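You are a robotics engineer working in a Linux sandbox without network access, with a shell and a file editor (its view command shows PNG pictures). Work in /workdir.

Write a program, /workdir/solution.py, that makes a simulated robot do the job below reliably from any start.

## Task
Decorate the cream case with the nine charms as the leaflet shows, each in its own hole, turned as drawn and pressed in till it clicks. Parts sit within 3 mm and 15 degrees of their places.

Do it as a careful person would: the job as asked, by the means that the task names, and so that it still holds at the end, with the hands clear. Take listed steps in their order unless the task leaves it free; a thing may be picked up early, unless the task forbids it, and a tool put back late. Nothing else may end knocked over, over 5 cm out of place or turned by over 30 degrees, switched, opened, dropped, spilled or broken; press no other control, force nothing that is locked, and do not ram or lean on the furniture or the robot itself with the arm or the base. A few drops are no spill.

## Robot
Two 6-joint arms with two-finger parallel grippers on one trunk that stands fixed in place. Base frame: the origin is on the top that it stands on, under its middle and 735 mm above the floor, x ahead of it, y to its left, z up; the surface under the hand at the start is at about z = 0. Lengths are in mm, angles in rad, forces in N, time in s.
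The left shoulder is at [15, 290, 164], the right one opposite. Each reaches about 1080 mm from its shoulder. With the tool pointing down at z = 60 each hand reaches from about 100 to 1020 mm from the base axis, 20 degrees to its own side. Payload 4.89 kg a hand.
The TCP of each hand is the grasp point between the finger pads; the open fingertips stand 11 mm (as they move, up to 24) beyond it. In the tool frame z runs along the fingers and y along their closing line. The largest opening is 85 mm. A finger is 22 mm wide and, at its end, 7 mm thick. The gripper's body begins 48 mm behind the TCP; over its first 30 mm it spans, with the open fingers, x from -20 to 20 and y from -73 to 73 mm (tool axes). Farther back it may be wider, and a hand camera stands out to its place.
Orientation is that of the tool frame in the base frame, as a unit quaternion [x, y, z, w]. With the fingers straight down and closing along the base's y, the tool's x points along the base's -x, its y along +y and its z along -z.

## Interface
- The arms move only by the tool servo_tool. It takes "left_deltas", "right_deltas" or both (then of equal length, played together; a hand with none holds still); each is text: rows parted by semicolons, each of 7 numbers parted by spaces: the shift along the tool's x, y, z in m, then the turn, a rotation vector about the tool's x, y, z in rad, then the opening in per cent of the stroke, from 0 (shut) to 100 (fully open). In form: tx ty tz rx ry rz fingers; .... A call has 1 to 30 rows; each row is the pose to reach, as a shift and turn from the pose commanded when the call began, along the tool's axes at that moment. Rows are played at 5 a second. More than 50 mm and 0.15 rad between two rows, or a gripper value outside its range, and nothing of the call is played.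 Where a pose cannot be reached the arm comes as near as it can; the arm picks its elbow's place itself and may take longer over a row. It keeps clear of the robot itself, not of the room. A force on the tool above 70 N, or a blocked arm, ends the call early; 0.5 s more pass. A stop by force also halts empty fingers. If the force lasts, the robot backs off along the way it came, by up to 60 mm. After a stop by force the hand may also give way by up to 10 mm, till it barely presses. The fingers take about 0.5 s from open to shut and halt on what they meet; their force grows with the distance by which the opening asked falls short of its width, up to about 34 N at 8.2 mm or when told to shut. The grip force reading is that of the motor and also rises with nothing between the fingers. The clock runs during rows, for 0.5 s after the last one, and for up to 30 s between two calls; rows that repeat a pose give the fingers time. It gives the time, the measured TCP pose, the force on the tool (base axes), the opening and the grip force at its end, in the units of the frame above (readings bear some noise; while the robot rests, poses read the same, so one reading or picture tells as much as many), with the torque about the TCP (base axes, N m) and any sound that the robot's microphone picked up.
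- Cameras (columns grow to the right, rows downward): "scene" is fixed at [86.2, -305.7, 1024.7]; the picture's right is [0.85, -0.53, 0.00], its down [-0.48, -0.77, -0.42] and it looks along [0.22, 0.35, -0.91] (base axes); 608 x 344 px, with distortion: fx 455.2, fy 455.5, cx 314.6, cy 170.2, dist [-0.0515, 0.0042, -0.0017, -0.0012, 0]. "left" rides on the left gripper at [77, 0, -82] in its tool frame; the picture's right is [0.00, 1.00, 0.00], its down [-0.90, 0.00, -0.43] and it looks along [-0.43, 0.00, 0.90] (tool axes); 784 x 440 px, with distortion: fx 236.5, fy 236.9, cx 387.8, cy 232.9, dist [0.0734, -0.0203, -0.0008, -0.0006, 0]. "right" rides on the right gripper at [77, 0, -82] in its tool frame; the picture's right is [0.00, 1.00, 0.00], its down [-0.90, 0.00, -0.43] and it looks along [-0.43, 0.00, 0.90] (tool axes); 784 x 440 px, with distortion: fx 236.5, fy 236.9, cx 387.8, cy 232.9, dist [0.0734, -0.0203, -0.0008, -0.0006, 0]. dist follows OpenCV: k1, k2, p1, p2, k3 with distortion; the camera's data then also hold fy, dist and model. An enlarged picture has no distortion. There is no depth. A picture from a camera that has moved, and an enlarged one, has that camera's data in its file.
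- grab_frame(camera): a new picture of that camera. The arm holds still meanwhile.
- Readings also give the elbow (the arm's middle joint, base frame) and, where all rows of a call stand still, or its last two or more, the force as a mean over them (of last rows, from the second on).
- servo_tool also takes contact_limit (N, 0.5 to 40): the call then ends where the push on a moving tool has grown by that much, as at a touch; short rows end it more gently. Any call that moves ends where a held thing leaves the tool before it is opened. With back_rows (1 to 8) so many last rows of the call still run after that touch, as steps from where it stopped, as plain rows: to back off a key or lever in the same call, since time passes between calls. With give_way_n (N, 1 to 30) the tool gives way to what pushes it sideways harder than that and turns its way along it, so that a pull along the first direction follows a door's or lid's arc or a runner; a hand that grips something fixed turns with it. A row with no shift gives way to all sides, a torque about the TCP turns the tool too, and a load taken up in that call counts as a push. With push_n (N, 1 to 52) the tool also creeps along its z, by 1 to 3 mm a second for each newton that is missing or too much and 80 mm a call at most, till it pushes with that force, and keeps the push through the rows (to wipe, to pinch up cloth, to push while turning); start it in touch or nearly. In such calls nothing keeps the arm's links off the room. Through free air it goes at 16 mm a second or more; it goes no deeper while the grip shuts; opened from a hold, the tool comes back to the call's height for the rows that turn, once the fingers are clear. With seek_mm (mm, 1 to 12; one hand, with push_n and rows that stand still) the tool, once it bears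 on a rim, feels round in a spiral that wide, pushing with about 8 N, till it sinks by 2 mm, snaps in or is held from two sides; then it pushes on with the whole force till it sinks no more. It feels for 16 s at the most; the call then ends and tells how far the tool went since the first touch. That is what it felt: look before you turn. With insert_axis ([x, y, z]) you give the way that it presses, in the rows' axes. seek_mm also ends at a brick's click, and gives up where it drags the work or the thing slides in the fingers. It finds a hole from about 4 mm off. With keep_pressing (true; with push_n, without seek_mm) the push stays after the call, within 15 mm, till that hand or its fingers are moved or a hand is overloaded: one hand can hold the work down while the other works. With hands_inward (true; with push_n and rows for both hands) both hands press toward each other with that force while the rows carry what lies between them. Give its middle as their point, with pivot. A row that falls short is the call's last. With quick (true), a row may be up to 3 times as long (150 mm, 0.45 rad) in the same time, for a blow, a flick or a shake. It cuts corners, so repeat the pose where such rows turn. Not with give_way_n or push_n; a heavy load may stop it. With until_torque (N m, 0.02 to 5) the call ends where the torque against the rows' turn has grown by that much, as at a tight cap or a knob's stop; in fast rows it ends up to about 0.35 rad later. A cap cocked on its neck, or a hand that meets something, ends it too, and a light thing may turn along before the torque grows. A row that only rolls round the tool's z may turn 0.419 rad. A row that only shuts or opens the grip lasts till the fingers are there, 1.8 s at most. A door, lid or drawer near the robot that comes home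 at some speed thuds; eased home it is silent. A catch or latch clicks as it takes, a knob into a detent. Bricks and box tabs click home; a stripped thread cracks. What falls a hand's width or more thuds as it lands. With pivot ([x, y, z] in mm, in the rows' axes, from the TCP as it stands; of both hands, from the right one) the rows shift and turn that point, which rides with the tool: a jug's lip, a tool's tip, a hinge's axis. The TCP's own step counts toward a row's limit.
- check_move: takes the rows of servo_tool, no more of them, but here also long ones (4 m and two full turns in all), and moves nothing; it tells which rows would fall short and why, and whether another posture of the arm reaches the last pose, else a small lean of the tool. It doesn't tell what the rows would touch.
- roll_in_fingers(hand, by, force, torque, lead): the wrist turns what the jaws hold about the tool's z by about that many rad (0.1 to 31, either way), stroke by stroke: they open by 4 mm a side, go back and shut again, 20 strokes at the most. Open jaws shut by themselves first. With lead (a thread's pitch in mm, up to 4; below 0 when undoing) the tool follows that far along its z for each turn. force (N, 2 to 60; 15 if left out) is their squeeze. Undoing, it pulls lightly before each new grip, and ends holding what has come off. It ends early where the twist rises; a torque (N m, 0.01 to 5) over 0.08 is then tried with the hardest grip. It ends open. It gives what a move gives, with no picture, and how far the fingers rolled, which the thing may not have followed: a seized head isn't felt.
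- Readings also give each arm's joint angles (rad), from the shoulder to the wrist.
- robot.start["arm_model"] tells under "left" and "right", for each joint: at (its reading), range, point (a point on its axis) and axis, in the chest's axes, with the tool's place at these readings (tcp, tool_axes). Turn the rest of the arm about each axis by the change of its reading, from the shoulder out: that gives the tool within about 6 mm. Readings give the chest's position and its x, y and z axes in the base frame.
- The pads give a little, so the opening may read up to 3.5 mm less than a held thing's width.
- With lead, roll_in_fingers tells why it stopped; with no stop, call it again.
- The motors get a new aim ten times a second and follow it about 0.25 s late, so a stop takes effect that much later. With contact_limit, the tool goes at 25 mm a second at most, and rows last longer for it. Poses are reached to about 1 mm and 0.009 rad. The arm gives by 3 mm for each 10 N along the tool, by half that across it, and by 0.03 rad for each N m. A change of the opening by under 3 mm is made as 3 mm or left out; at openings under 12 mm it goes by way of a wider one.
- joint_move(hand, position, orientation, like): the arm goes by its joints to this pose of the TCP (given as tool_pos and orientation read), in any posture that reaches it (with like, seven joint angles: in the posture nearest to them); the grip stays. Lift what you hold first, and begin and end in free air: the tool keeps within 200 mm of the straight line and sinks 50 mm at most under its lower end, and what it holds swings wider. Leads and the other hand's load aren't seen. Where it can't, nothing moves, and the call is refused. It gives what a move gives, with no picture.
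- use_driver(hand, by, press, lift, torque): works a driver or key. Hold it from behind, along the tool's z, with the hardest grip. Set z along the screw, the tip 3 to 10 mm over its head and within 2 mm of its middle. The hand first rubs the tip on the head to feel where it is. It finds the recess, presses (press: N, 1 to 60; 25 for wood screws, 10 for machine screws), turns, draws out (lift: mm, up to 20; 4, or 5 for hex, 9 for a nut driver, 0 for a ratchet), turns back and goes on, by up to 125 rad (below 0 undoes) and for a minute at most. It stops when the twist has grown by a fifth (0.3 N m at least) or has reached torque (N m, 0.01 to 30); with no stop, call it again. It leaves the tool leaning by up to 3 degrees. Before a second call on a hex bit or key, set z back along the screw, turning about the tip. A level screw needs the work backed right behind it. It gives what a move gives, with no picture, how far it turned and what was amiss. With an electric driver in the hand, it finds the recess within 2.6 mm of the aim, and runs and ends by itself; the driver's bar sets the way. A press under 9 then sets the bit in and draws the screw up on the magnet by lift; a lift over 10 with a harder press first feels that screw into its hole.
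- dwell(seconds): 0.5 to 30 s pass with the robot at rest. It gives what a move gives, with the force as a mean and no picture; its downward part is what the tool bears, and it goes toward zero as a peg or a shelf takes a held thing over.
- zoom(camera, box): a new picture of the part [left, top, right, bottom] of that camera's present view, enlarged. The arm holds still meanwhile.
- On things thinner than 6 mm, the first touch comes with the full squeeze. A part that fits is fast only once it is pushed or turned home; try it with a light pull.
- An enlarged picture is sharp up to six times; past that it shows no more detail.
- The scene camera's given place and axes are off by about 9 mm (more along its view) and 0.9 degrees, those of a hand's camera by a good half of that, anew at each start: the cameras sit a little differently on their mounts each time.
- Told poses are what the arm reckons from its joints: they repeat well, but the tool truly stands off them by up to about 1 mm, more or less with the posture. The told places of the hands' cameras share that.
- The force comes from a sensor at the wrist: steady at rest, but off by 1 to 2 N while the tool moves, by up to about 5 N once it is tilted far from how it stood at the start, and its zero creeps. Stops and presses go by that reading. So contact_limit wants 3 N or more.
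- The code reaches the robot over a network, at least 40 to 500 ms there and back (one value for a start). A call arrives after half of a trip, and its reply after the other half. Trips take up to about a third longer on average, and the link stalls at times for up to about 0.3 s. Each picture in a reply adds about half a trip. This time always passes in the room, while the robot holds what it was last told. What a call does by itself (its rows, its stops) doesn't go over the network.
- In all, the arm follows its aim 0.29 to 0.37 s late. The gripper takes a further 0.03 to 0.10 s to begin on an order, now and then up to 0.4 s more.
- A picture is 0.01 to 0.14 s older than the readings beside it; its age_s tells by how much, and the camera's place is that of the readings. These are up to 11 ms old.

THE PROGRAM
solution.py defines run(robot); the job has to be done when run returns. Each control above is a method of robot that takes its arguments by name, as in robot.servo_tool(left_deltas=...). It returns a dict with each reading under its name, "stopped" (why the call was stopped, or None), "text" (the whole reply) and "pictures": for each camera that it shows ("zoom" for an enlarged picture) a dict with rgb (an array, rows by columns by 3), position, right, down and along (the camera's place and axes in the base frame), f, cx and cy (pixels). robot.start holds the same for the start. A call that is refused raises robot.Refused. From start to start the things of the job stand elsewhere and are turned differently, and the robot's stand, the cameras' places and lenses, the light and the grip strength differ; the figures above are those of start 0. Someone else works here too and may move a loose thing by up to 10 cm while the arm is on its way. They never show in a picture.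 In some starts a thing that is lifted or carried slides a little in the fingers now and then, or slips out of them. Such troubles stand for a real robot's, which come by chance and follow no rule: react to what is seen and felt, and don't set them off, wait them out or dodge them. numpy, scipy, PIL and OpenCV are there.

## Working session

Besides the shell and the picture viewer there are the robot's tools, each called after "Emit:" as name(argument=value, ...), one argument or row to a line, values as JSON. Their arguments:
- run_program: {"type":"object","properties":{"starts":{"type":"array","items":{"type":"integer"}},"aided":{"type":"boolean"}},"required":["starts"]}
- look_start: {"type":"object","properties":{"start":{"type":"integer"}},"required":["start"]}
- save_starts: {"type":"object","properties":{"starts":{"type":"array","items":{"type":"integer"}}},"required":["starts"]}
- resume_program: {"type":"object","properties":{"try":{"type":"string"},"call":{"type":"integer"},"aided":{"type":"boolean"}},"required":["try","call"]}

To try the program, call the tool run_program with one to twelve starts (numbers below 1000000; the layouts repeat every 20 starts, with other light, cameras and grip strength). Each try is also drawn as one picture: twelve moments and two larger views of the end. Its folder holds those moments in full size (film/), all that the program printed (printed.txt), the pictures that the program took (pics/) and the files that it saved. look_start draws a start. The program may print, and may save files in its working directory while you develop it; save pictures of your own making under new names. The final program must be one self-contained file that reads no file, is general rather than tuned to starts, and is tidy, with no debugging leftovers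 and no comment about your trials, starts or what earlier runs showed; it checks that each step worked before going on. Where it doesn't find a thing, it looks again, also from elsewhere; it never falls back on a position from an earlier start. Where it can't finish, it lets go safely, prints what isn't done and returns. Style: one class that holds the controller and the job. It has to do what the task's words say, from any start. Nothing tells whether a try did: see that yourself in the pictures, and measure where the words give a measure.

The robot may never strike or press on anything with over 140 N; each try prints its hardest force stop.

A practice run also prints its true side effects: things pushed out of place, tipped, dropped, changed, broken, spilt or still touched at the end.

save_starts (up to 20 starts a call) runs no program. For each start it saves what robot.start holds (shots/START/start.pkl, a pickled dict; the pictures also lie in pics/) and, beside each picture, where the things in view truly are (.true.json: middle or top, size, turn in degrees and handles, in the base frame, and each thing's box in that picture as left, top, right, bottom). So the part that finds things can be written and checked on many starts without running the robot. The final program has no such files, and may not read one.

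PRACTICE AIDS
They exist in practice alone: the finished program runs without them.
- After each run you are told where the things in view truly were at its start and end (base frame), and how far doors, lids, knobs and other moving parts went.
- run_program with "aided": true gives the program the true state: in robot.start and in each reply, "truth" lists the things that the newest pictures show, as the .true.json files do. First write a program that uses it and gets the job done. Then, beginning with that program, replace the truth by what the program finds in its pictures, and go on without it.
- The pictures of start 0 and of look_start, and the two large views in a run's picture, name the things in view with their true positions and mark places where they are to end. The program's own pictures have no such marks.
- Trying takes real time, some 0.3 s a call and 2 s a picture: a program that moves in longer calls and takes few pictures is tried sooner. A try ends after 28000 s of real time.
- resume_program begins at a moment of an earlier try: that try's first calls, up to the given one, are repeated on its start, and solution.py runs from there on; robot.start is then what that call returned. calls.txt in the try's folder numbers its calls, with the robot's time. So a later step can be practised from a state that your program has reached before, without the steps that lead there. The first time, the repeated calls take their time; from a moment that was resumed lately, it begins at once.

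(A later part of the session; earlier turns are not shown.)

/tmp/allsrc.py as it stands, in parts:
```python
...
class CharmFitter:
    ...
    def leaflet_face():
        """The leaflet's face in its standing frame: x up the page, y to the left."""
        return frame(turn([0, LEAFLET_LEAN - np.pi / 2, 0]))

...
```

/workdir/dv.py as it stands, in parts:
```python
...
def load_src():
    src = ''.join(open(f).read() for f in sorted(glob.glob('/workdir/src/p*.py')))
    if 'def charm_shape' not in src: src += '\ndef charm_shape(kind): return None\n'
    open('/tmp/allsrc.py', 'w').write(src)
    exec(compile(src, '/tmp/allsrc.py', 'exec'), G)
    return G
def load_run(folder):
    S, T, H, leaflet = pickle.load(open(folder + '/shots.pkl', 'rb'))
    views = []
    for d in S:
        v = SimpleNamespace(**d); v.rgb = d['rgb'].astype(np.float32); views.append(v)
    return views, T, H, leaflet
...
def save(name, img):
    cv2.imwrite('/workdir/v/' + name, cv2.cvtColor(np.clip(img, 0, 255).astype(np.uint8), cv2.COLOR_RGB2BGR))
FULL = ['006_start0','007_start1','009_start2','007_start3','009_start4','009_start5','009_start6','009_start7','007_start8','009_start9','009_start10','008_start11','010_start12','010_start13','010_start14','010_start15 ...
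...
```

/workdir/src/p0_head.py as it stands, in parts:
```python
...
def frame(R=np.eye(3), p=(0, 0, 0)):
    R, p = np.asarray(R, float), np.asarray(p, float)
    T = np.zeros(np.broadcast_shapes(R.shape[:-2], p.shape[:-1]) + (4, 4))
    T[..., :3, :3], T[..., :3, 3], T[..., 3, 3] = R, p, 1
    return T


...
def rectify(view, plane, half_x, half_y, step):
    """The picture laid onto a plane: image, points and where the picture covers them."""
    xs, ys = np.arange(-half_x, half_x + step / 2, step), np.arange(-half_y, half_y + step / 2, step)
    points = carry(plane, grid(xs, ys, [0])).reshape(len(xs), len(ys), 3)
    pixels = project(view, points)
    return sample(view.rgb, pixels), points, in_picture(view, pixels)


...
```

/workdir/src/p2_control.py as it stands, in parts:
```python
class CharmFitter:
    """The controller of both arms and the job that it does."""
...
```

```bash
cd /workdir && cat src/p2_control.py src/p3_scene.py
```

```text
class CharmFitter:
    """The controller of both arms and the job that it does."""

    def __init__(self, robot):
        self.robot = robot
        self.hands = {side: self.new_hand(side) for side in SIDES}
        self.read(robot.start)
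        for hand in self.hands.values():
            hand.commanded, hand.asked = hand.measured, min(hand.opening, STROKE)
        self.leaflet = None
        self.chance = np.random.default_rng(0)
        self.charms = {kind: SimpleNamespace(kind=kind, shape=charm_shape(kind), spots=[], pose=None, hole=None,
                                             turn=0.0, step=0, tries=0, layings=0, done=False)
                       for kind in COLOURS}

    # ---------------------------------------------------------------- arms

    def new_hand(self, side):
        model = self.robot.start['arm_model'][side]
        chest = np.array(self.robot.start['chest position'])
        moving = [i for i, (low, high) in enumerate(model['range']) if high > low]
        picture = self.robot.start['pictures'][side]
        return SimpleNamespace(
            side=side, sign=SIDES[side], home=np.array(model['at'])[moving],
            limits=np.array(model['range'])[moving], points=np.array(model['point'])[moving] + chest,
            axes=unit(np.array(model['axis'])[moving]),
            tool=frame(Rotation.from_matrix(np.array(model['tool_axes']).T).as_matrix(),
                       model['tcp'] + chest),
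            lens=picture, mount=MOUNT, board=None, parked=False)

    def read(self, reply):
        self.reply = reply
        for side, hand in self.hands.items():
            hand.measured = frame(Rotation.from_quat(reply[side + '_orientation']).as_matrix(),
                                  reply[side + '_tool_pos'])
            hand.opening = reply[side + '_opening']
            hand.force = np.array(reply[side + '_wrist_force'])

    def other(self, hand):
        return self.hands['left' if hand.side == 'right' else 'right']

    def forward(self, hand, q):
        """Joint points, joint axes and tool poses for rows of joint angles."""
        T = frame(p=np.zeros((len(q), 3)))
        points, axes = [], []
        for point, axis, angle in zip(hand.points, hand.axes, (q - hand.home).T):
            points.append(carry(T, point))
            axes.append(T[:, :3, :3] @ axis)
            R = turn(angle[:, None] * axis)
            T = T @ frame(R, point - R @ point)
        return np.stack(points, 1), np.stack(axes, 1), T @ hand.tool

    def joints(self, hand, poses):
        """Joint angles for tool poses, in the arm's present posture, and which of them hold."""
        def bearing(p):
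            d = p - hand.points[0]
            offset = (hand.points[-1] - hand.points[0]) @ hand.axes[1]
            reach = np.maximum(np.hypot(d[..., 0], d[..., 1]), abs(offset))
            return np.arctan2(d[..., 1], d[..., 0]) - np.arcsin(offset / reach)

        to_wrist = carry(inverse(hand.tool), hand.points[-2]) * UP
        q = np.tile(hand.home, (len(poses), 1))
        swing = bearing(carry(poses, to_wrist)) - bearing(carry(hand.tool, to_wrist))
        q[:, 0] += swing * hand.axes[0, 2]
        for _ in range(18):
            points, axes, tools = self.forward(hand, q)
            twist = rotation_vector(poses[:, :3, :3] @ np.swapaxes(tools[:, :3, :3], 1, 2))
            error = np.hstack([poses[:, :3, 3] - tools[:, :3, 3], 300 * twist])
            if np.abs(error).max() < 0.02:
                break
            J = np.concatenate([np.cross(axes, tools[:, None, :3, 3] - points), 300 * axes], 2)
            step = np.linalg.solve(J @ np.swapaxes(J, 1, 2) + 20 * np.eye(6), J @ error[..., None])[..., 0]
            q += step / np.maximum(1, np.abs(step[:, :5]).max(1, keepdims=True) / 0.5)
        q[:, 5] = (q[:, 5] + np.pi) % (2 * np.pi) - np.pi
        slack = np.minimum(q - hand.limits[:, 0], hand.limits[:, 1] - q).min(1)
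        ahead = np.cross(axes[:, 1], UP)
        ahead *= np.sign(np.cross(hand.axes[1], UP) @ (hand.points[-2] - hand.points[0]))
        good = ((np.abs(error).max(1) < 0.5) & (slack > 0.05) & (np.sin(q[:, 4]) > 0.3) & (q[:, 2] > 0.3)
                & (np.sum((points[:, 4] - points[:, 0]) * ahead, 1) > 60))
        return q, good

    # ---------------------------------------------------------------- room

    def bench_distance(self, hand, points):
        """Distance from the table and from all that is fixed on the board."""
        distance = points[..., 2]
        if hand.board is not None:
            x, y, z = np.moveaxis((points - hand.board[:3, 3]) @ hand.board[:3, :3], -1, 0)
            distance = z
            for mx, my, hx, hy, top in BLOCKS:
                dx, dy, dz = np.abs(x - mx) - hx, np.abs(y - my) - hy, z - top
                outside = np.sqrt(np.maximum(dx, 0) ** 2 + np.maximum(dy, 0) ** 2 + np.maximum(dz, 0) ** 2)
                distance = np.minimum(distance, outside + np.minimum(np.maximum(np.maximum(dx, dy), dz), 0))
        return distance

    def room_distance(self, hand, points):
        """Distance from the leaflet and from the bounds of the working space."""
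        distance = np.full(points.shape[:-1], np.inf)
        if hand.board is not None:
            local = points - hand.board[:3, 3]
            distance = np.minimum(WALL_AHEAD - local[..., 0], WALL_RIGHT + local[..., 1])
        if self.leaflet is not None:
            x, y, z = np.moveaxis((points - self.leaflet[:3, 3]) @ self.leaflet[:3, :3], -1, 0)
            face = z * np.sin(LEAFLET_LEAN) - x * np.cos(LEAFLET_LEAN)
            distance = np.minimum(distance, np.max(
                [face, np.abs(y) - LEAFLET_HALF, z - LEAFLET_TOP, x - LEAFLET_DEPTH], 0))
        return distance

    def arm_margin(self, hand, poses, opening):
        """Room to spare round the links and the gripper at each tool pose; far below 0 out of reach."""
        q, good = self.joints(hand, poses)
        points = self.forward(hand, q)[0]
        wrist = points[:, 5] - 100 * poses[:, :3, 2]
        links = np.stack([points[:, 2], (points[:, 2] + points[:, 3]) / 2, (points[:, 2] + 3 * points[:, 3]) / 4,
                          points[:, 3], (points[:, 3] + points[:, 4]) / 2, points[:, 4], wrist], 1)
        gripper = carry(poses, np.vstack([body_points(opening), pad_points(opening, 22)]))
        margin = np.minimum(self.room_distance(hand, links), self.bench_distance(hand, links)).min(1) - 72
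        margin = np.minimum(margin, self.room_distance(hand, gripper).min(1) - 7)
        for middle, half in POST:
            margin = np.minimum(margin, box_distance(gripper, middle, half).min(1) - 6)
        return np.where(good, margin, -999)

    def route(self, hand, start, goal, opening, via=(), height=TRAVEL_HEIGHT):
        """Rows that rise from one pose, cross above the bench and sink to another, or None."""
        outline = np.vstack([body_points(opening), pad_points(opening, 22), [[0, 0, TIP + 9]]])

        def raised(poses):
            lowest = carry(poses, outline)[..., 2].min(-1)
            return shifted(poses, np.maximum(0, height - lowest)[..., None] * UP)

        stops = np.array([raised(start), *via, raised(goal)])
        q = self.joints(hand, stops)[0]
        crossing = [stops[:1]]
        for a, b, qa, qb in zip(stops, stops[1:], q, q[1:]):
            share = np.linspace(0, 1, 25)[1:, None]
            axes = self.forward(hand, qa + share * (qb - qa))[2][:, :3, :3]
            axes[-1] = b[:3, :3]
            crossing.append(raised(frame(axes, a[:3, 3] + share * (b[:3, 3] - a[:3, 3]))))
        crossing = np.concatenate(crossing)
        pace = np.maximum(np.linalg.norm(np.diff(crossing[:, :3, 3], axis=0), axis=1) / 44,
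                          angle_between(crossing[1:], crossing[:-1]) / 0.135)
        progress = np.r_[0, np.cumsum(pace + 1e-6)]
        places = np.interp(np.linspace(0, progress[-1], int(progress[-1]) + 2), progress, np.arange(len(crossing)))
        index = np.minimum(places.astype(int), len(crossing) - 2)
        crossing = self.blend(crossing[index], crossing[index + 1], places - index)
        rows = self.line(start, [*crossing, goal])
        margin = self.arm_margin(hand, np.array([start, *rows]), opening)
        free = margin[1:] > np.clip(margin[0] - 2, -25, 0)
        smooth = np.abs(np.diff(self.joints(hand, rows)[0], axis=0)).max(initial=0) < 1
        return rows if smooth and free[min(2, len(rows) - 1):].all() and margin[-1] > 0 else None

    @staticmethod
    def blend(a, b, share):
        share = np.asarray(share)[..., None]
        twist = rotation_vector(np.swapaxes(a[..., :3, :3], -1, -2) @ b[..., :3, :3])
        return frame(a[..., :3, :3] @ turn(twist * share), a[..., :3, 3] + share * (b[..., :3, 3] - a[..., :3, 3]))

    def line(self, start, stops, step=46.0):
        """Rows along straight lines through the stops."""
        rows = []
        for stop in stops:
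            count = max(np.linalg.norm(stop[:3, 3] - start[:3, 3]) / step, angle_between(start, stop) / 0.142)
            if count > 0.002:
                count = int(np.ceil(count))
                rows.extend(self.blend(start, stop, np.arange(1, count + 1) / count))
                start = stop
        return np.array(rows or [start])

    def routes(self, hand, start, goal, opening):
        """Routes between two poses that are clear of the room, the shortest first."""
        middle = np.array([330.0, 0, 0]) if hand.board is None else hand.board[:3, 3] * [1, 1, 0]
        halfway = self.joints(hand, np.array([start, goal]))[0].mean(0, keepdims=True)
        axes = self.forward(hand, halfway)[2][0, :3, :3]
        upright = pointing_down(np.arctan2(-axes[0, 1], axes[1, 1]))
        hub = middle + [0, 60 * hand.sign, 130]
        near = [shifted(T, 90 * unit((hub - T[:3, 3]) * [1, 0.4, 0]) + [0, 0, 60]) for T in (start, goal)]
        for via, height in (((), TRAVEL_HEIGHT), (near[1:], TRAVEL_HEIGHT), (near[:1], TRAVEL_HEIGHT),
                            (near, TRAVEL_HEIGHT), ([frame(upright, hub)], TRAVEL_HEIGHT),
                            ([near[0], frame(upright, hub), near[1]], 100), ((), 180), ((), 290)):
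            rows = self.route(hand, start, goal, opening, via, height)
            if rows is not None:
                yield rows

    # ---------------------------------------------------------------- moves

    @staticmethod
    def row_text(hand, rows, opening):
        deltas = inverse(hand.commanded) @ rows
        numbers = np.c_[deltas[:, :3, 3] / 1000, rotation_vector(deltas[:, :3, :3]),
                        np.full(len(rows), np.clip(100 * opening / STROKE, 0, 100))]
        return {hand.side + '_deltas': '; '.join(' '.join(f'{v:.6f}' for v in row) for row in numbers)}

    def in_reach(self, hand, rows, opening):
        """Whether the robot expects to play these rows without meeting itself."""
        rows = rows[np.unique(np.linspace(0, len(rows) - 1, 30).round().astype(int))]
        try:
            reply = self.robot.check_move(**self.row_text(hand, rows, opening))
        except self.robot.Refused:
            return False
        return 'every row is in reach' in reply['text']

    def play(self, hand, rows, opening=None, pressing=False, **options):
        """Play rows; tells whether the hand got to the last one."""
        hand.asked = hand.asked if opening is None else opening
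        hand.parked = False
        self.heard = ''
        for first in range(0, len(rows), 20):
            part = np.array(rows[first:first + 20])
            reply = self.robot.servo_tool(**self.row_text(hand, part, hand.asked), **options)
            self.read(reply)
            self.heard += ' '.join(line for line in reply['text'].splitlines() if line.startswith('heard'))
            hand.commanded = part[-1]
            astray = (np.linalg.norm(hand.measured[:3, 3] - part[-1, :3, 3]) > 2.5
                      or angle_between(hand.measured, part[-1]) > 0.025)
            if reply['stopped'] or (astray and not pressing):
                hand.commanded = hand.measured
                return False
        return True

    def aimed(self, hand, pose):
        """The command that brings the measured pose to this one, given how the hand stands now."""
        return frame(hand.commanded[:3, :3] @ hand.measured[:3, :3].T @ pose[:3, :3],
                     pose[:3, 3] + hand.commanded[:3, 3] - hand.measured[:3, 3])

    def slide(self, hand, pose, step=46.0, **options):
        """Move straight to a pose, correcting for the servo's present offset."""
        return self.play(hand, self.line(hand.commanded, [self.aimed(hand, pose)], step), **options)

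    def grip(self, hand, opening):
        self.play(hand, [hand.commanded] * 2, opening)

    def travel(self, hand, goal, opening=None):
        """Go to a pose over a clear route; tells whether the hand is there."""
        width = max(hand.opening, opening or 0)
        for rows in self.routes(hand, hand.commanded, goal, width):
            if self.in_reach(hand, rows, width):
                return self.play(hand, [*rows, goal], opening)
        return False

    def park(self, hand):
        if not hand.parked:
            middle = -50 * hand.sign if hand.board is None else hand.board[1, 3]
            for x, y, z in ((320, 400, 270), (270, 380, 330), (380, 360, 330)):
                if self.travel(hand, frame(pointing_down(), [x, middle + y * hand.sign, z])):
                    hand.parked = True
                    return
            raise Trouble(f'the {hand.side} hand finds no way out of the working space')

    # ---------------------------------------------------------------- cameras

    def as_view(self, hand, picture):
        return SimpleNamespace(
            rgb=picture['rgb'].astype(np.float32), tool=hand.measured,
            pose=hand.measured @ hand.mount, fx=picture['f'], fy=picture.get('fy', picture['f']),
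            cx=picture['cx'], cy=picture['cy'], dist=picture.get('dist'), opening=hand.opening)

    def picture(self, hand):
        return self.as_view(hand, self.robot.grab_frame(camera=hand.side)['pictures'][hand.side])

    def zoom(self, hand, point, radius):
        """An enlarged picture that shows a ball of this radius about a point."""
        whole = self.as_view(hand, hand.lens)
        size = np.array(whole.rgb.shape[1::-1], float)
        depth = carry(inverse(whole.pose), point)[2]
        half = size * np.clip(whole.fx * radius / depth / size[1], 1 / 12, 1 / 2.2)
        middle = np.clip(project(whole, point), half, size - half)
        box = [int(v) for v in (*(middle - half), *(middle + half))]
        return self.as_view(hand, self.robot.zoom(camera=hand.side, box=box)['pictures']['zoom'])

    @staticmethod
    def behind_gripper(view, points, margin=0.0):
        """Whether the camera's own gripper hides each point."""
        to_tool = inverse(view.tool)
        eye, points = carry(to_tool, view.pose[:3, 3]), (points - view.tool[:3, 3]) @ view.tool[:3, :3]
        y, tip = view.opening / 2, TIP - 13 * (view.opening / STROKE) ** 2.5
        hidden = box_hides(eye, points, np.array([0, 0, -75]), np.array([20, 75, 30]) + margin)
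        for side in (1, -1):
            for middle, half in (([0, y + 3.7, tip - PAD_LENGTH / 2], [PAD_HALF, 3.7, PAD_LENGTH / 2]),
                                 ([0, y + 10, tip - 22], [7.5, 3.5, 16]), ([0, y + 15, tip - 55], [16, 22, 22])):
                hidden |= box_hides(eye, points, np.array(middle) * [1, side, 1], np.array(half) + margin)
        return hidden

    @staticmethod
    def behind_bench(hand, eye, points, margin=0.0):
        hidden = np.any([box_hides(eye, points, middle, half + 6) for middle, half in POST], 0)
        eye = carry(inverse(hand.board), eye)
        points = (points - hand.board[:3, 3]) @ hand.board[:3, :3]
        for x, y, hx, hy, top in BLOCKS:
            hidden |= box_hides(eye, points, np.array([x, y, 0]), np.array([hx, hy, top]) + margin)
        return hidden

    # ---------------------------------------------------------------- board and leaflet

    def match_pattern(self, view, points, expected, around, spans, steps):
        """The flat pose at which points best show the expected brightness and warmth, and its score."""
        colours = opponent(cv2.GaussianBlur(view.rgb, (0, 0), 1.0))
        features = np.dstack([colours[..., 0], colours[..., 2]])
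        expected = unit((expected - expected.mean(0)).T).T
        best, spans, steps = np.array(around, float), np.array(spans, float), np.array(steps, float)
        for _ in range(3):
            trials = best + grid(*[np.arange(-span, span + step / 2, step) for span, step in zip(spans, steps)])
            scores = []
            for part in np.array_split(trials, len(trials) // 3000 + 1):
                poses = frame(spin(part[:, 2]), part * [1, 1, 0])
                seen = sample(features, project(view, carry(poses, points)))
                seen -= seen.mean(1, keepdims=True)
                scores.append(((seen * expected).sum(1) / (np.linalg.norm(seen, axis=1) + 0.2)).mean(1))
            scores = np.concatenate(scores)
            best, spans, steps = trials[scores.argmax()], 1.5 * steps, steps / 4
        return frame(spin(best[2]), best * [1, 1, 0]), scores.max()

    def find_board(self, hand):
        points, expected = [], []
        for xs, ys, z, look in (
                ([-68, -30, 0, 25, 68], [-36, -11, 11, 36], CASE_TOP, (1.0, 0.5)),
                ([-70, -35, 0, 35, 70], [-58, 58], 14, (-1.0, 0)), ([-89, 89], [-50, -25, 0, 25, 50], 14, (-1.0, 0)),
                ([-88, -55, -15, 25, 65, 98], [-203, -157, -112, 112, 157, 203], STAND_TOP, (0.4, 1.0)),
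                ([-88, -45, 0, 45, 88], [-222, -92, -76, 76, 92, 222], 6, (0, 0)),
                ([-108, 118], [-200, -160, -120, -40, 0, 40, 120, 160, 200], 6, (0, 0))):
            points.extend(grid(xs, ys, [z]))
            expected.extend([look] * (len(xs) * len(ys)))
        for x, y in ((340, 0), (300, 120), (300, -120)):
            if self.travel(hand, frame(pointing_down(0, 0.25), [x, y, 330]), STROKE):
                view = self.picture(hand)
                board, score = self.match_pattern(view, np.array(points), np.array(expected), (x - 40, y, 0),
                                                  (150, 180, 0.5), (10, 10, 0.1))
                if score > 0.75:
                    for each in self.hands.values():
                        each.board = board
                    return
        raise Trouble('the board with the case is not to be seen')

    @staticmethod
    def leaflet_face():
        """The leaflet's face in its standing frame: x up the page, y to the left."""
        return frame(turn([0, LEAFLET_LEAN - np.pi / 2, 0]))

    def find_leaflet(self, hand):
        points, expected = [], []
        for left, up, width, height, shade in LEAFLET_DRAWINGS:
            inside = np.vstack([grid(np.linspace(-0.38, 0.38, 4) * height, [4 - width / 2, width / 2 - 4], [0]),
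                                grid([height / 2 - 4, 5 - height / 2], [-0.3 * width, 0.3 * width], [0])])
            outside = np.vstack([grid(np.linspace(-0.38, 0.38, 4) * height, [-5 - width / 2, width / 2 + 5], [0]),
                                 grid([height / 2 + 5, -8 - height / 2], [-0.3 * width, 0.3 * width], [0])])
            points.extend(np.vstack([inside, outside]) + [up, left, 0])
            expected.extend([(-shade, 1.0)] * len(inside) + [(0.0, 0.0)] * len(outside))
        points = carry(self.leaflet_face(), points)
        x, y = hand.board[:2, 3]
        for aside in (0, 130, -130):
            if self.travel(hand, frame(pointing_down(0, -0.3), [x + 60, y + aside, 300]), STROKE):
                leaflet, score = self.match_pattern(self.picture(hand), points, np.array(expected),
                                                    (x + 220, y + aside, 0), (110, 220, 0.42), (6, 6, 0.07))
                if score > 0.62:
                    self.leaflet = leaflet
                    return
        raise Trouble('the leaflet is not to be seen')

    def find_rims(self, view, plane, half_x, half_y, radius):
        """The middles of round rims of one radius on a plane, in the plane's frame."""
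        step = 0.25
        image, points, covered = rectify(view, plane, half_x, half_y, step)
        gx, gy = slopes(opponent(image) * np.float32([1, 2, 3]), 1.0)
        xx, xy, yy = (gx * gx).sum(-1), (gx * gy).sum(-1), (gy * gy).sum(-1)
        rim = np.zeros(covered.shape, np.float32)
        for a in np.arange(16) * np.pi / 16:
            c, s = float(np.cos(a)), float(np.sin(a))
            across = np.maximum(xx * c * c + 2 * xy * c * s + yy * s * s, 0)
            edge = np.maximum(np.sqrt(across) - np.sqrt(np.maximum(xx + yy - across, 0)), 0) * covered
            for reach in (radius / step, -radius / step):
                shift = np.float32([[1, 0, reach * c], [0, 1, reach * s]])
                rim += cv2.warpAffine(edge / (edge + 0.05), shift, rim.shape[::-1]) / 32
        spots = []
        for i, j in np.argwhere((rim == cv2.dilate(rim, np.ones((25, 25)))) & (rim > 0.33)):
            near = np.s_[max(i - 4, 0):i + 5, max(j - 4, 0):j + 5]
            weight = np.maximum(rim[near] - 0.8 * rim[i, j], 0)
            spots.append(np.tensordot(weight, points[near], 2) / weight.sum())
        spots = np.reshape(spots, (-1, 3))
        return carry(inverse(plane), spots[~self.behind_gripper(view, spots, 4)])[:, :2]

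    def find_holes(self, view, board):
        """The pixels at which the holes of the case show in a view, and which of them were seen."""
        plane = board @ frame(p=[0, 0, CASE_TOP])
        holes, spots = CASE_HOLES[:, :2], self.find_rims(view, plane, 88, 50, CASE_HOLE_RADIUS)
        trials = [spot + scale * (holes - hole) for scale in (0.94, 1, 1.06) for hole in holes for spot in spots
                  if np.linalg.norm(spot - hole) < 22]
        if not trials:
            return np.zeros((len(holes), 2)), np.zeros(len(holes), bool)
        tree, terms = cKDTree(spots), np.c_[holes, np.ones(len(holes))]
        guess = max(trials, key=lambda trial: np.exp(-(tree.query(trial)[0] / 3.5) ** 2).sum())
        for limit in (4.5, 3, 1.5):
            distance, nearest = tree.query(guess)
            seen = distance < limit
            if seen.sum() > 4:
                guess = terms @ np.linalg.lstsq(terms[seen], spots[nearest[seen]], rcond=None)[0]
        return project(view, carry(plane, np.c_[spots[nearest], np.zeros(len(holes))])), seen & (seen.sum() > 6)

    def fit_mount(self, views, guess):
        """The camera's mount and the board's pose that agree with views of the case, or None."""
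        def unpack(x):
            return MOUNT @ frame(turn(x[3:6]), x[:3]), guess @ frame(spin(x[9]), x[6:9])

        def residuals(x):
            mount, board = unpack(x)
            errors = [x[:3] / 8, x[3:6] / 0.015, x[6:8] / 30, x[8:9] / 1.5, x[9:] / 0.1]
            for view, (pixels, seen) in zip(views, found):
                view.pose = view.tool @ mount
                errors.append((project(view, carry(board, CASE_HOLES)) - pixels)[seen].ravel())
            return np.concatenate(errors)

        x = np.zeros(10)
        for _ in range(2):
            found = [self.find_holes(view, unpack(x)[1]) for view in views]
            if sum(seen.any() for _, seen in found) < 5:
                return None
            x = least_squares(residuals, x, x_scale='jac').x
            x = least_squares(residuals, x, loss='cauchy', x_scale='jac').x
            error = np.quantile(np.abs(residuals(x)[10:]), 0.8)
        return unpack(x) if error < 2 else None

    def calibrate(self, hand):
        """Fit the camera's mount and the board's pose to pictures of the holes in the case."""
        self.park(self.other(hand))
        top = carry(hand.board, [-12, 0, CASE_TOP])
        for extra in (0, 20, 40):
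            views = []
            for yaw, pitch, ahead, aside, height in CALIBRATION_VIEWS:
                yaw *= -hand.sign * (1 - extra / 100)
                place = top + spin(yaw) @ [ahead, -aside * hand.sign, height + extra]
                if self.travel(hand, frame(pointing_down(yaw, pitch), place), STROKE):
                    views.append(self.zoom(hand, top, 78))
            fit = self.fit_mount(views, hand.board)
            if fit:
                hand.mount, hand.board = fit
                return
        raise Trouble(f'the {hand.side} camera cannot be calibrated on the case')

    def view_points(self, hand, target, count, taken=()):
        """Go to poses from which the camera sees a point from different sides; yields at each."""
        options = [(yaw, offset) for yaw in np.radians(np.arange(-180, 180, 30))
                   for offset in ((-62, 0), (12, 62), (12, -62), (-45, 55), (-45, -55), (5, 0))]
        floor = TRAVEL_HEIGHT + TIP - hand.mount[2, 3]
        eyes = np.array([[*(target + spin(yaw) @ [*offset, 0])[:2], floor] for yaw, offset in options])
        axes = np.array([pointing_down(yaw) for yaw, _ in options])
        poses = frame(axes, eyes - axes @ hand.mount[:3, 3])
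        usable = self.arm_margin(hand, poses, TRAVEL_OPENING + 6) > 0
        roll = self.joints(hand, poses)[0][:, 5]
        directions = unit(eyes - target)
        low = target + grid([-7, 7], [-7, 7], [-3])
        blocked = np.array([self.behind_bench(hand, eye, low).mean() for eye in eyes])
        taken, failures = list(taken), 0
        while count and usable.any() and failures < 14:
            apart = np.arccos(np.clip(directions @ np.array(taken).T, -1, 1)).min(1) if taken else 0
            effort = np.abs(roll - self.joints(hand, hand.commanded[None])[0][0, 5])
            merit = np.minimum(apart, 0.75) - 0.1 * effort - 0.4 * blocked - 0.15 * (directions[:, 2] > 0.97)
            best = np.where(usable, merit, -np.inf).argmax()
            usable[best] = False
            if self.travel(hand, poses[best], TRAVEL_OPENING):
                taken.append(directions[best])
                count -= 1
                yield directions[best]
            else:
                failures += 1
                usable &= np.linalg.norm(poses[:, :3, 3] - poses[best, :3, 3], axis=1) > 25

    def rise(self):
        """Lift both hands above the height of the leaflet and draw them back."""
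        for hand in self.hands.values():
            p = hand.commanded[:3, 3]
            high = frame(hand.commanded[:3, :3], [p[0], p[1], max(p[2], 330)])
            back = frame(high[:3, :3], [min(p[0], 340), p[1], high[2, 3]])
            if not self.play(hand, self.line(hand.commanded, [high, back])):
                raise Trouble(f'the {hand.side} hand cannot draw back')
```

```bash
cd /workdir && cat src/p4_find.py src/p5_plan.py
```

```text
    # ---------------------------------------------------------------- finding charms

    def list_spots(self, views):
        """From (hand, picture) pairs, note for each charm where it may lie, the likeliest place first."""
        xs, ys = np.arange(-290, 300, 2.0), np.arange(-470, 471, 2.0)
        cells = grid(xs, ys, [7]).reshape(len(xs), len(ys), 3)
        for x, y, hx, hy, top in BLOCKS:
            cells[(np.abs(cells[..., 0] - x) < hx) & (np.abs(cells[..., 1] - y) < hy), 2] = top + 7
        totals, count = dict.fromkeys(self.charms, 0), 0
        for hand, view in views:
            points, eye = carry(hand.board, cells), view.pose[:3, 3]
            pixels = project(view, points)
            seen = in_picture(view, pixels, 4) & (unit(eye - points)[..., 2] > 0.6)
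            near = points[seen]
            seen[seen] = ~(self.behind_gripper(view, near, 7) | self.behind_bench(hand, eye, near)) & np.all(
                [self.room_distance(hand, near + share * (eye - near)) > 2 for share in (0, 0.1, 0.2, 0.4)], 0)
            colours = opponent(sample(view.rgb, pixels))
            colours[..., 1:] -= np.median(colours[seen], 0)[1:]
            count = count + seen
            for kind in totals:
                totals[kind] = totals[kind] + cv2.dilate(blob_strength(kind, colours, seen), np.ones((3, 3))) * seen
        for kind, total in totals.items():
            strength = cv2.GaussianBlur(total / (count + 0.4), (0, 0), 1.2)
            peaks = (strength == cv2.dilate(strength, np.ones((17, 17)))) & (strength > 0.08)
            order = np.argsort(-strength[peaks])[:4]
            self.charms[kind].spots = list(zip(strength[peaks][order], cells[peaks][order]))

    # ---------------------------------------------------------------- planning

    def seats(self, hand, charm):
        """The poses, alike by the head's symmetry, in which a charm sits in its hole as drawn."""
        turns = charm.turn - np.pi / 2 + np.arange(charm.shape.symmetry) * 2 * np.pi / charm.shape.symmetry
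        return hand.board @ frame(spin(turns), CASE_HOLES[charm.hole])

    def other_charms(self, hand, charm):
        """Points on all charms but one; a ball stands for one whose pose is not known."""
        clouds = [np.zeros((0, 3))]
        for each in self.charms.values():
            if each is not charm and each.pose is not None:
                clouds.append(carry(each.pose, each.shape.points))
            elif each is not charm and each.spots:
                clouds.append(each.spots[0] + 13 * sphere(90))
        return carry(hand.board, np.vstack(clouds))

    def clearance(self, hand, charm, tools, widths, gap):
        """How near the gripper comes to the bench and other charms while its fingers move by a gap."""
        others = self.other_charms(hand, charm)
        others = others[cKDTree(tools[:, :3, 3] + TIP * tools[:, :3, 2]).query(others)[0] < 45]
        pad, body = pad_points(0, 2.8), body_points(2 * (9 + gap))
        outward = np.sign(pad[:, 1:2] + np.repeat([[1e-6], [-1e-6]], len(pad) // 2, 0)) * [0, 1, 0]
        pad = pad * [1, 1 + gap / PAD_THICK, 1]
        results = []
        for part in np.array_split(np.arange(len(tools)), len(tools) // 1000 + 1):
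            T, inner = tools[part], widths[part, None, None] / 2
            distance = np.minimum(self.bench_distance(hand, carry(T, pad + inner * outward)).min(1),
                                  self.bench_distance(hand, carry(T, body)).min(1) - 2.5)
            local = carry(inverse(T), others)
            local[..., 1] = np.abs(local[..., 1]) - inner[..., 0] - gap / 2
            for middle, half in (([0, PAD_THICK / 2, TIP - 30], [PAD_HALF, (PAD_THICK + gap) / 2, 30]),
                                 ([0, 10, TIP - 36], [7.5, 3.5 + gap / 2, 30])):
                distance = np.minimum(distance, box_distance(local, np.array(middle), half).min(1, initial=9))
            results.append(distance)
        return np.concatenate(results)

    def hole_options(self, hand, charm, grasps, least):
        """Rows of merit, grasp and seat for putting a charm straight into its hole."""
        lowest = carry(grasps.tool, grid([-PAD_HALF, PAD_HALF], [0], [TIP]))[..., 2].min(1)
        slant = np.arccos(np.clip(-grasps.tool[:, 2, 2], -1, 1))
        merit = grasps.merit - 6 * slant ** 2
        usable = np.flatnonzero((slant < 0.9) & (lowest > least))
        seats = self.seats(hand, charm)
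        usable = usable[np.argsort(-merit[usable])[:6000 // len(seats)]]
        if not len(usable):
            return np.zeros((0, 3))
        grasp, seat = grid(usable, np.arange(len(seats))).astype(int).T
        room = self.clearance(hand, charm, seats[seat] @ grasps.tool[grasp], grasps.width[grasp], RELEASE_GAP)
        return np.c_[merit[grasp] + 2 * np.minimum(room, 2), grasp, seat][room > least]

    def stand_options(self, charm, grasps):
        """Rows of merit, grasp and tool pitch for laying a charm on a stand, nearer to face up."""
        options = []
        for pitch in np.radians(np.arange(-60, 41, 10)):
            axes = pointing_down(0, pitch)
            up = grasps.tool[:, :3, :3] @ axes[2]
            tilt = np.degrees(np.arccos(np.clip(up[:, 2], -1, 1)))
            height = np.sum(up * grasps.tool[:, :3, 3], 1) - (up @ charm.shape.points.T).min(1)
            room = height + (pad_points(0, 22) @ axes[2]).min()
            gain = np.select([tilt < 42, np.abs(tilt - 90) < 13, tilt > 165],
                             [-3.5 - tilt / 40, -9 - np.abs(tilt - 90) / 10, -15], -np.inf)
            merit = grasps.merit + gain + 2 * np.minimum(room, 2) - 1.5 * pitch ** 2 - 2 * charm.layings
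            options.append(np.c_[merit, np.arange(len(grasps)), np.full(len(grasps), pitch)][(room > 1) & (gain > -99)])
        return np.vstack(options)

    def stand_pose(self, hand, charm, grasp, pitch):
        """A tool pose in reach that lays the held charm on a free part of a stand, or None."""
        spots = carry(hand.board, STAND_SPOTS)
        spots = spots[cKDTree(self.other_charms(hand, charm)).query(spots)[0] > 30]
        spot, yaw = grid(np.arange(len(spots)), np.arange(12) * np.pi / 6).T
        tools = frame(pointing_down(yaw, np.full(len(yaw), pitch)))
        points = carry(tools @ inverse(grasp.tool), charm.shape.points)
        tools[:, :3, 3] = spots[spot.astype(int)] - np.c_[points[..., :2].mean(1), points[..., 2].min(1)]
        usable = self.clearance(hand, charm, tools, np.full(len(tools), grasp.width), PICK_GAP) > 0.8
        margin = np.minimum(self.arm_margin(hand, tools, TRAVEL_OPENING), 40)
        q = self.joints(hand, tools)[0]
        merit = (margin / 20 + 2 * np.sin(q[:, 4]) - 0.3 * np.abs(q[:, 5]) - np.abs(q[:, 2] - 1.8)
                 + hand.sign * tools[:, 1, 3] / 100 + self.chance.uniform(0, 0.3 * charm.tries, len(tools)))
        usable &= margin > 5
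        return tools[np.where(usable, merit, -np.inf).argmax()] if usable.any() else None

    def placings(self, hand, charm, grasps, least):
        """Ways to put a charm down from these grasps, the best first: grasp, tool pose, into its hole."""
        into_hole, onto_stand = self.hole_options(hand, charm, grasps, least), self.stand_options(charm, grasps)
        options, seats, tried = np.vstack([into_hole, onto_stand]), self.seats(hand, charm), set()
        for row in np.argsort(-options[:, 0]):
            grasp, final, choice = grasps[int(options[row, 1])], row < len(into_hole), options[row, 2]
            if (grasp.way, final, choice) in tried:
                continue
            tried.add((grasp.way, final, choice))
            tool = seats[int(choice)] @ grasp.tool if final else self.stand_pose(hand, charm, grasp, choice)
            if tool is not None and self.arm_margin(hand, np.array([tool, shifted(tool, 25 * UP)]), 24).min() > 0:
                yield grasp, tool, final
            if len(tried) > 150:
                return

    def pickings(self, hand, charm, least):
        """The grasps with which a hand can take a charm as it lies, rated also for that."""
        grasps, pose = charm.shape.grasps, hand.board @ charm.pose
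        grasps = grasps[grasps.tool[:, :3, 2] @ pose[2, :3] < -0.48]
        tools = pose @ grasps.tool
        _, first, way = np.unique(grasps.way, return_index=True, return_inverse=True)
        margin = np.minimum(self.arm_margin(hand, tools[first], 24),
                            self.arm_margin(hand, tools[first] @ frame(p=-APPROACH * UP), 24))[way]
        lowest = carry(tools, grid([-PAD_HALF, PAD_HALF], [-14, 14], [TIP]))
        usable = (margin > 0) & (self.bench_distance(hand, lowest).min(1) > -1)
        grasps, tools, margin = grasps[usable], tools[usable], margin[usable]
        if len(grasps):
            room = self.clearance(hand, charm, tools, grasps.width, PICK_GAP)
            grasps.merit += (2 * np.minimum(room, 2) + 0.15 * np.minimum(room, 5) + 0.04 * np.minimum(margin, 25)
                             - 1.2 * np.arccos(np.clip(-tools[:, 2, 2], -1, 1)) ** 2
                             + self.chance.uniform(0, 0.25 * charm.tries, len(first))[way[usable]])
            grasps = grasps[room > least]
        return grasps
```

```bash
cd /workdir && cat dev_collect.py; cat dv.py; cat t22.py; ls runs | tail -30
```

```text
import pickle, time
class Dev(CharmFitter):
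    def note(self, *a): print(*a)
    def read(self, reply):
        super().read(reply)
        if reply.get('stopped'):
            print('STOP', reply['time_s'], reply['stopped'], {s: (h.measured.round(2).tolist(), h.force) for s, h in self.hands.items()}, reply['text'][:300])
    def play(self, hand, rows, *a, **k):
        ok = super().play(hand, rows, *a, **k)
        if not ok: print('PLAY FAILED', hand.side, self.tag, self.reply['time_s'], np.array(rows)[:, :3, 3].round().tolist(), self.reply['text'][:200])
        return ok
    def picture(self, hand):
        v = super().picture(hand); self.keep(hand, v); return v
    def zoom(self, hand, p, r):
        v = super().zoom(hand, p, r); self.keep(hand, v); return v
    def keep(self, hand, v):
        d = dict(vars(v)); d['rgb'] = v.rgb.round().astype(np.uint8); d['side'] = hand.side; d['tag'] = self.tag; self.S.append(d)
def run(robot):
    import sys; sys.stdout = open('log.txt', 'w', buffering=1)
    c = Dev(robot); c.S = []; L, R = c.hands['left'], c.hands['right']
    T = {t['name']: t for t in robot.start['truth']}
    try:
        c.rise(); c.park(R)
        c.tag = 'board'; c.find_board(L); print('board', L.board[:3, 3], np.degrees(np.arctan2(L.board[1, 0], L.board[0, 0])))
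        c.tag = 'leaflet'; c.find_leaflet(L); print('leaflet', carry(c.leaflet, [100, 0, 0]), np.degrees(np.arctan2(c.leaflet[1, 0], c.leaflet[0, 0]))-90, T['charm case leaflet']['centre'], T['charm case leaflet']['yaw'])
        c.tag = 'page'
        goal = c.leaflet @ frame(pointing_down(0, -0.85), [-70, 0, 250])
        if c.travel(L, goal):
            c.zoom(L, carry(c.leaflet @ c.leaflet_face(), [140, 0, 0]), 150); c.zoom(L, carry(c.leaflet @ c.leaflet_face(), [70, -134, 0]), 65)
        for h in (L, R):
            c.tag = 'cal'; c.calibrate(h); print(h.board[:3, 3])
            c.tag = 'survey'
            for dx, dy in ((60, 170), (-10, 240)):
                if c.travel(h, frame(pointing_down(0, 0.3), carry(h.board, [dx, dy*h.sign, 230])), STROKE):
                    c.picture(h)
                    for t in robot.grab_frame(camera=h.side)['truth']: T.setdefault(t['name'], t)
            for name, t in list(T.items()):
                if not name.endswith(' charm'): continue
                P = np.array(t['centre'])
                if (P[1]-h.board[1, 3])*h.sign < 0 and h is L or name in [s['tag'] for s in c.S]: continue
                c.tag = name; n = 0
                for d in c.view_points(h, P, 3): c.zoom(h, P, 21); n += 1
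                if n < 3: print('few views', name, n, h.side, P)
    except Exception:
        import traceback; traceback.print_exc(file=sys.stdout)
    finally:
        pickle.dump((c.S, T, {s: (h.mount, h.board) for s, h in c.hands.items()}, c.leaflet), open('shots.pkl', 'wb'))
# offline helpers
import pickle, glob, json, sys, time, numpy as np, cv2
from types import SimpleNamespace
G = {}
def load_src():
    src = ''.join(open(f).read() for f in sorted(glob.glob('/workdir/src/p*.py')))
    if 'def charm_shape' not in src: src += '\ndef charm_shape(kind): return None\n'
    open('/tmp/allsrc.py', 'w').write(src)
    exec(compile(src, '/tmp/allsrc.py', 'exec'), G)
    return G
def load_run(folder):
    S, T, H, leaflet = pickle.load(open(folder + '/shots.pkl', 'rb'))
    views = []
    for d in S:
        v = SimpleNamespace(**d); v.rgb = d['rgb'].astype(np.float32); views.append(v)
    return views, T, H, leaflet
def fake_fitter(start):
    st = pickle.load(open(f'/workdir/shots/{start % 20}/start.pkl', 'rb'))
    robot = SimpleNamespace(start=st)
    c = G['CharmFitter'](robot)
    c.note = lambda *a: print(*a)
    return c
def save(name, img):
    cv2.imwrite('/workdir/v/' + name, cv2.cvtColor(np.clip(img, 0, 255).astype(np.uint8), cv2.COLOR_RGB2BGR))
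FULL = ['006_start0','007_start1','009_start2','007_start3','009_start4','009_start5','009_start6','009_start7','007_start8','009_start9','009_start10','008_start11','010_start12','010_start13','010_start14','010_start15','010_start16','011_start17','008_start18','010_start19']
def as_view(d):
    v = SimpleNamespace(**d); v.rgb = d['rgb'].astype(np.float32); return v
def overlay(shape, pose, near, size=260):
    g = G; im = np.ascontiguousarray(np.clip(near.rgb, 0, 255)); im = cv2.resize(im, None, fx=2, fy=2)
    if pose is not None:
        eye = near.pose[:3, 3]
        e = shape.eyes.query(g['unit'](pose[:3, :3].T @ (eye - g['carry'](pose, g['MIDDLE']))))[1]
        P, Tn, L, O = [c[e] for c in shape.edges]
        for p, l, o in zip(g['close_pixels'](near, g['carry'](pose, P)), L, O):
            if l > 0: cv2.circle(im, (int(2*p[1]+1), int(2*p[0]+1)), 3, (0, 255, 0) if o else (0, 255, 255), -1)
        for p in g['close_pixels'](near, g['carry'](pose, shape.peg[:12])): cv2.circle(im, (int(2*p[1]+1), int(2*p[0]+1)), 2, (255, 0, 255), -1)
    return cv2.resize(im[100:-100, 100:-100], (size, size), interpolation=cv2.INTER_AREA)
def truth_error(shape, pose, t):
    g = G
    lo, hi = shape.outline.min(0), shape.outline.max(0)
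    best = None
    for flip, P in enumerate((pose, pose @ g['FLIP'])):
        tilt = np.degrees(np.arccos(np.clip(P[2, 2], -1, 1)))
        for k in range(shape.symmetry):
            Q = P @ g['frame'](g['spin'](k * 2 * np.pi / shape.symmetry))
            c = g['carry'](Q, [*((lo + hi) / 2), 2.0])
            yaw = np.degrees(np.arctan2(Q[1, 0], Q[0, 0]))
            dy = (yaw - t['yaw'] + 180) % 360 - 180
            e = np.linalg.norm(c - t['centre']) + abs(tilt - t.get('tilt', 0)) / 5 + abs(dy) / 20
            if best is None or e < best[0]: best = (e, flip, c - t['centre'], tilt - t.get('tilt', 0), dy)
    return best
ORDER = ['flower','star','heart','diamond','raindrop','clover','hexagon','sun','arrow']
HOLE = dict(heart=0,star=1,flower=2,clover=3,raindrop=4,diamond=5,arrow=6,sun=7,hexagon=8)
from dv import *
globals().update(load_src())
from multiprocessing import Pool
D=pickle.load(open('set.pkl','rb')); R=pickle.load(open('fits.pkl','rb')); CAL=pickle.load(open('cal.pkl','rb'))
t=time.time(); c=fake_fitter(0); print('init',time.time()-t,{k:len(ch.shape.grasps) for k,ch in c.charms.items()})
def job(n):
    out=[]
    c.leaflet=pickle.load(open('runs/'+FULL[n]+'/shots.pkl','rb'))[3]
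    for s,h in c.hands.items(): h.mount,h.board=CAL[n][s]
    for k,ch in c.charms.items(): ch.pose=None; ch.hole=HOLE[k]
    side={}
    for e,r in zip(D,R):
        if e['start']==n and r['share']>0.7: c.charms[e['kind']].pose=inverse(e['board'])@r['pose']; side[e['kind']]=e['side']
    for k in ORDER:
        ch=c.charms[k]
        if ch.pose is not None:
            h=c.hands[side[k]]; t=time.time(); g=c.pickings(h,ch,0.8)
            p=next(c.placings(h,ch,g,0.8),None) if len(g) else None
            tilt=np.degrees(np.arccos(ch.pose[2,2]))
            if p is None: out.append((1,f'{n} {k} tilt {tilt:.0f} at {ch.pose[:3,3].round()} NO PLAN {len(g)}'))
            else:
                gr,tool,final=p; pick=h.board@ch.pose@gr.tool
                rp=c.clearance(h,ch,pick[None],np.array([gr.width]),PICK_GAP)[0]; rq=c.clearance(h,ch,tool[None],np.array([gr.width]),RELEASE_GAP)[0]
                base=ch.shape.grasps.merit[np.abs(ch.shape.grasps.tool-gr.tool).sum((1,2)).argmin()]
                lean=np.degrees(np.arccos(-pick[2,2])); l2=np.degrees(np.arccos(-tool[2,2])); t2=np.degrees(np.arccos((tool@inverse(gr.tool))[2,2].clip(-1,1)))
                out.append((not final or base<3.3 or rp<1.5 or rq<1.3 or l2>25,f'{n} {k} tilt {tilt:.0f} {"HOLE" if final else "stand %.0f"%t2} w {gr.width:.1f} grip {base:.1f} room {rp:.1f}/{rq:.1f} lean {lean:.0f}/{l2:.0f} {time.time()-t:.1f}s'))
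        ch.pose=inverse(c.hands['left'].board)@c.seats(c.hands['left'],ch)[0]
    return out
with Pool(2) as p: res=sum(p.map(job,range(20)),[])
print(len(res)); print(*[s for f,s in res if f],sep='\n'); print('--'); print(*[s for f,s in res if not f][:9],sep='\n')
007_start6
007_start7
007_start8
007_start9
008_start11
008_start12
008_start13
008_start14
008_start15
008_start16
008_start17
008_start18
008_start19
009_start10
009_start2
009_start4
009_start5
009_start6
009_start7
009_start9
010_start12
010_start13
010_start14
010_start15
010_start16
010_start17
010_start19
011_start17
012_start17
013_start15
```

View /workdir/start0/pics/000_scene.png

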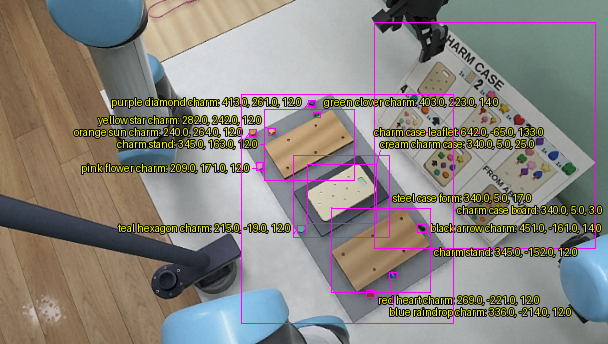

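View /workdir/start0/pics/000_left.png

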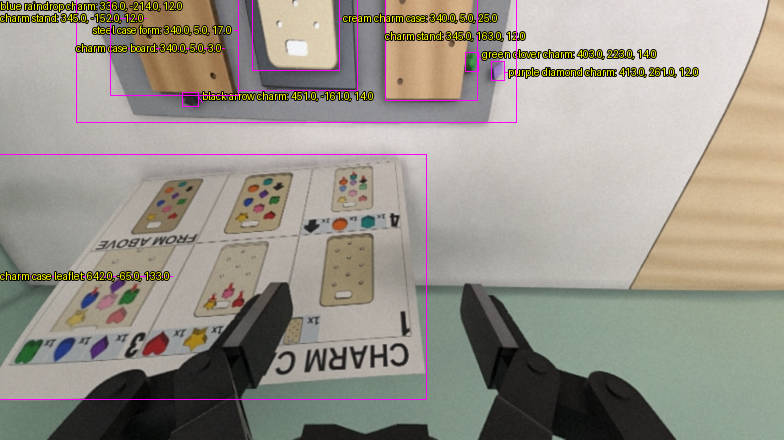

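```bash
cd /workdir && cat > t23.py <<'E'
from dv import *
globals().update(load_src())
CAL=pickle.load(open('cal.pkl','rb'))
ims=[]
for n in (0,5,13):
    views,T,H,leaflet=load_run('runs/'+FULL[n])
    print(n,[(v.tag,v.side) for v in views[:6]], leaflet[:3,3])
    pv=[v for v in views if v.tag=='page']
    if not pv: continue
    v=pv[0]; v.pose=v.tool@CAL[n]['left'][0]
    plane=leaflet@CharmFitter.leaflet_face()@frame(p=[150,0,0])
    im,pts,cov=rectify(v,plane,160,215,0.5)
    ims.append(im[::-1,::-1])
save('page.png',np.vstack(ims[:2]))
E
python t23.py
```

```text
0 [('board', 'left'), ('leaflet', 'left'), ('leaflet', 'left'), ('leaflet', 'left'), ('page', 'left'), ('page', 'left')] [545.375 -80.125   0.   ]
5 [('board', 'left'), ('leaflet', 'left'), ('page', 'left'), ('page', 'left'), ('cal', 'left'), ('cal', 'left')] [545.125  40.      0.   ]
13 [('board', 'left'), ('leaflet', 'left'), ('page', 'left'), ('page', 'left'), ('cal', 'left'), ('cal', 'left')] [409.375  59.5     0.   ]
```

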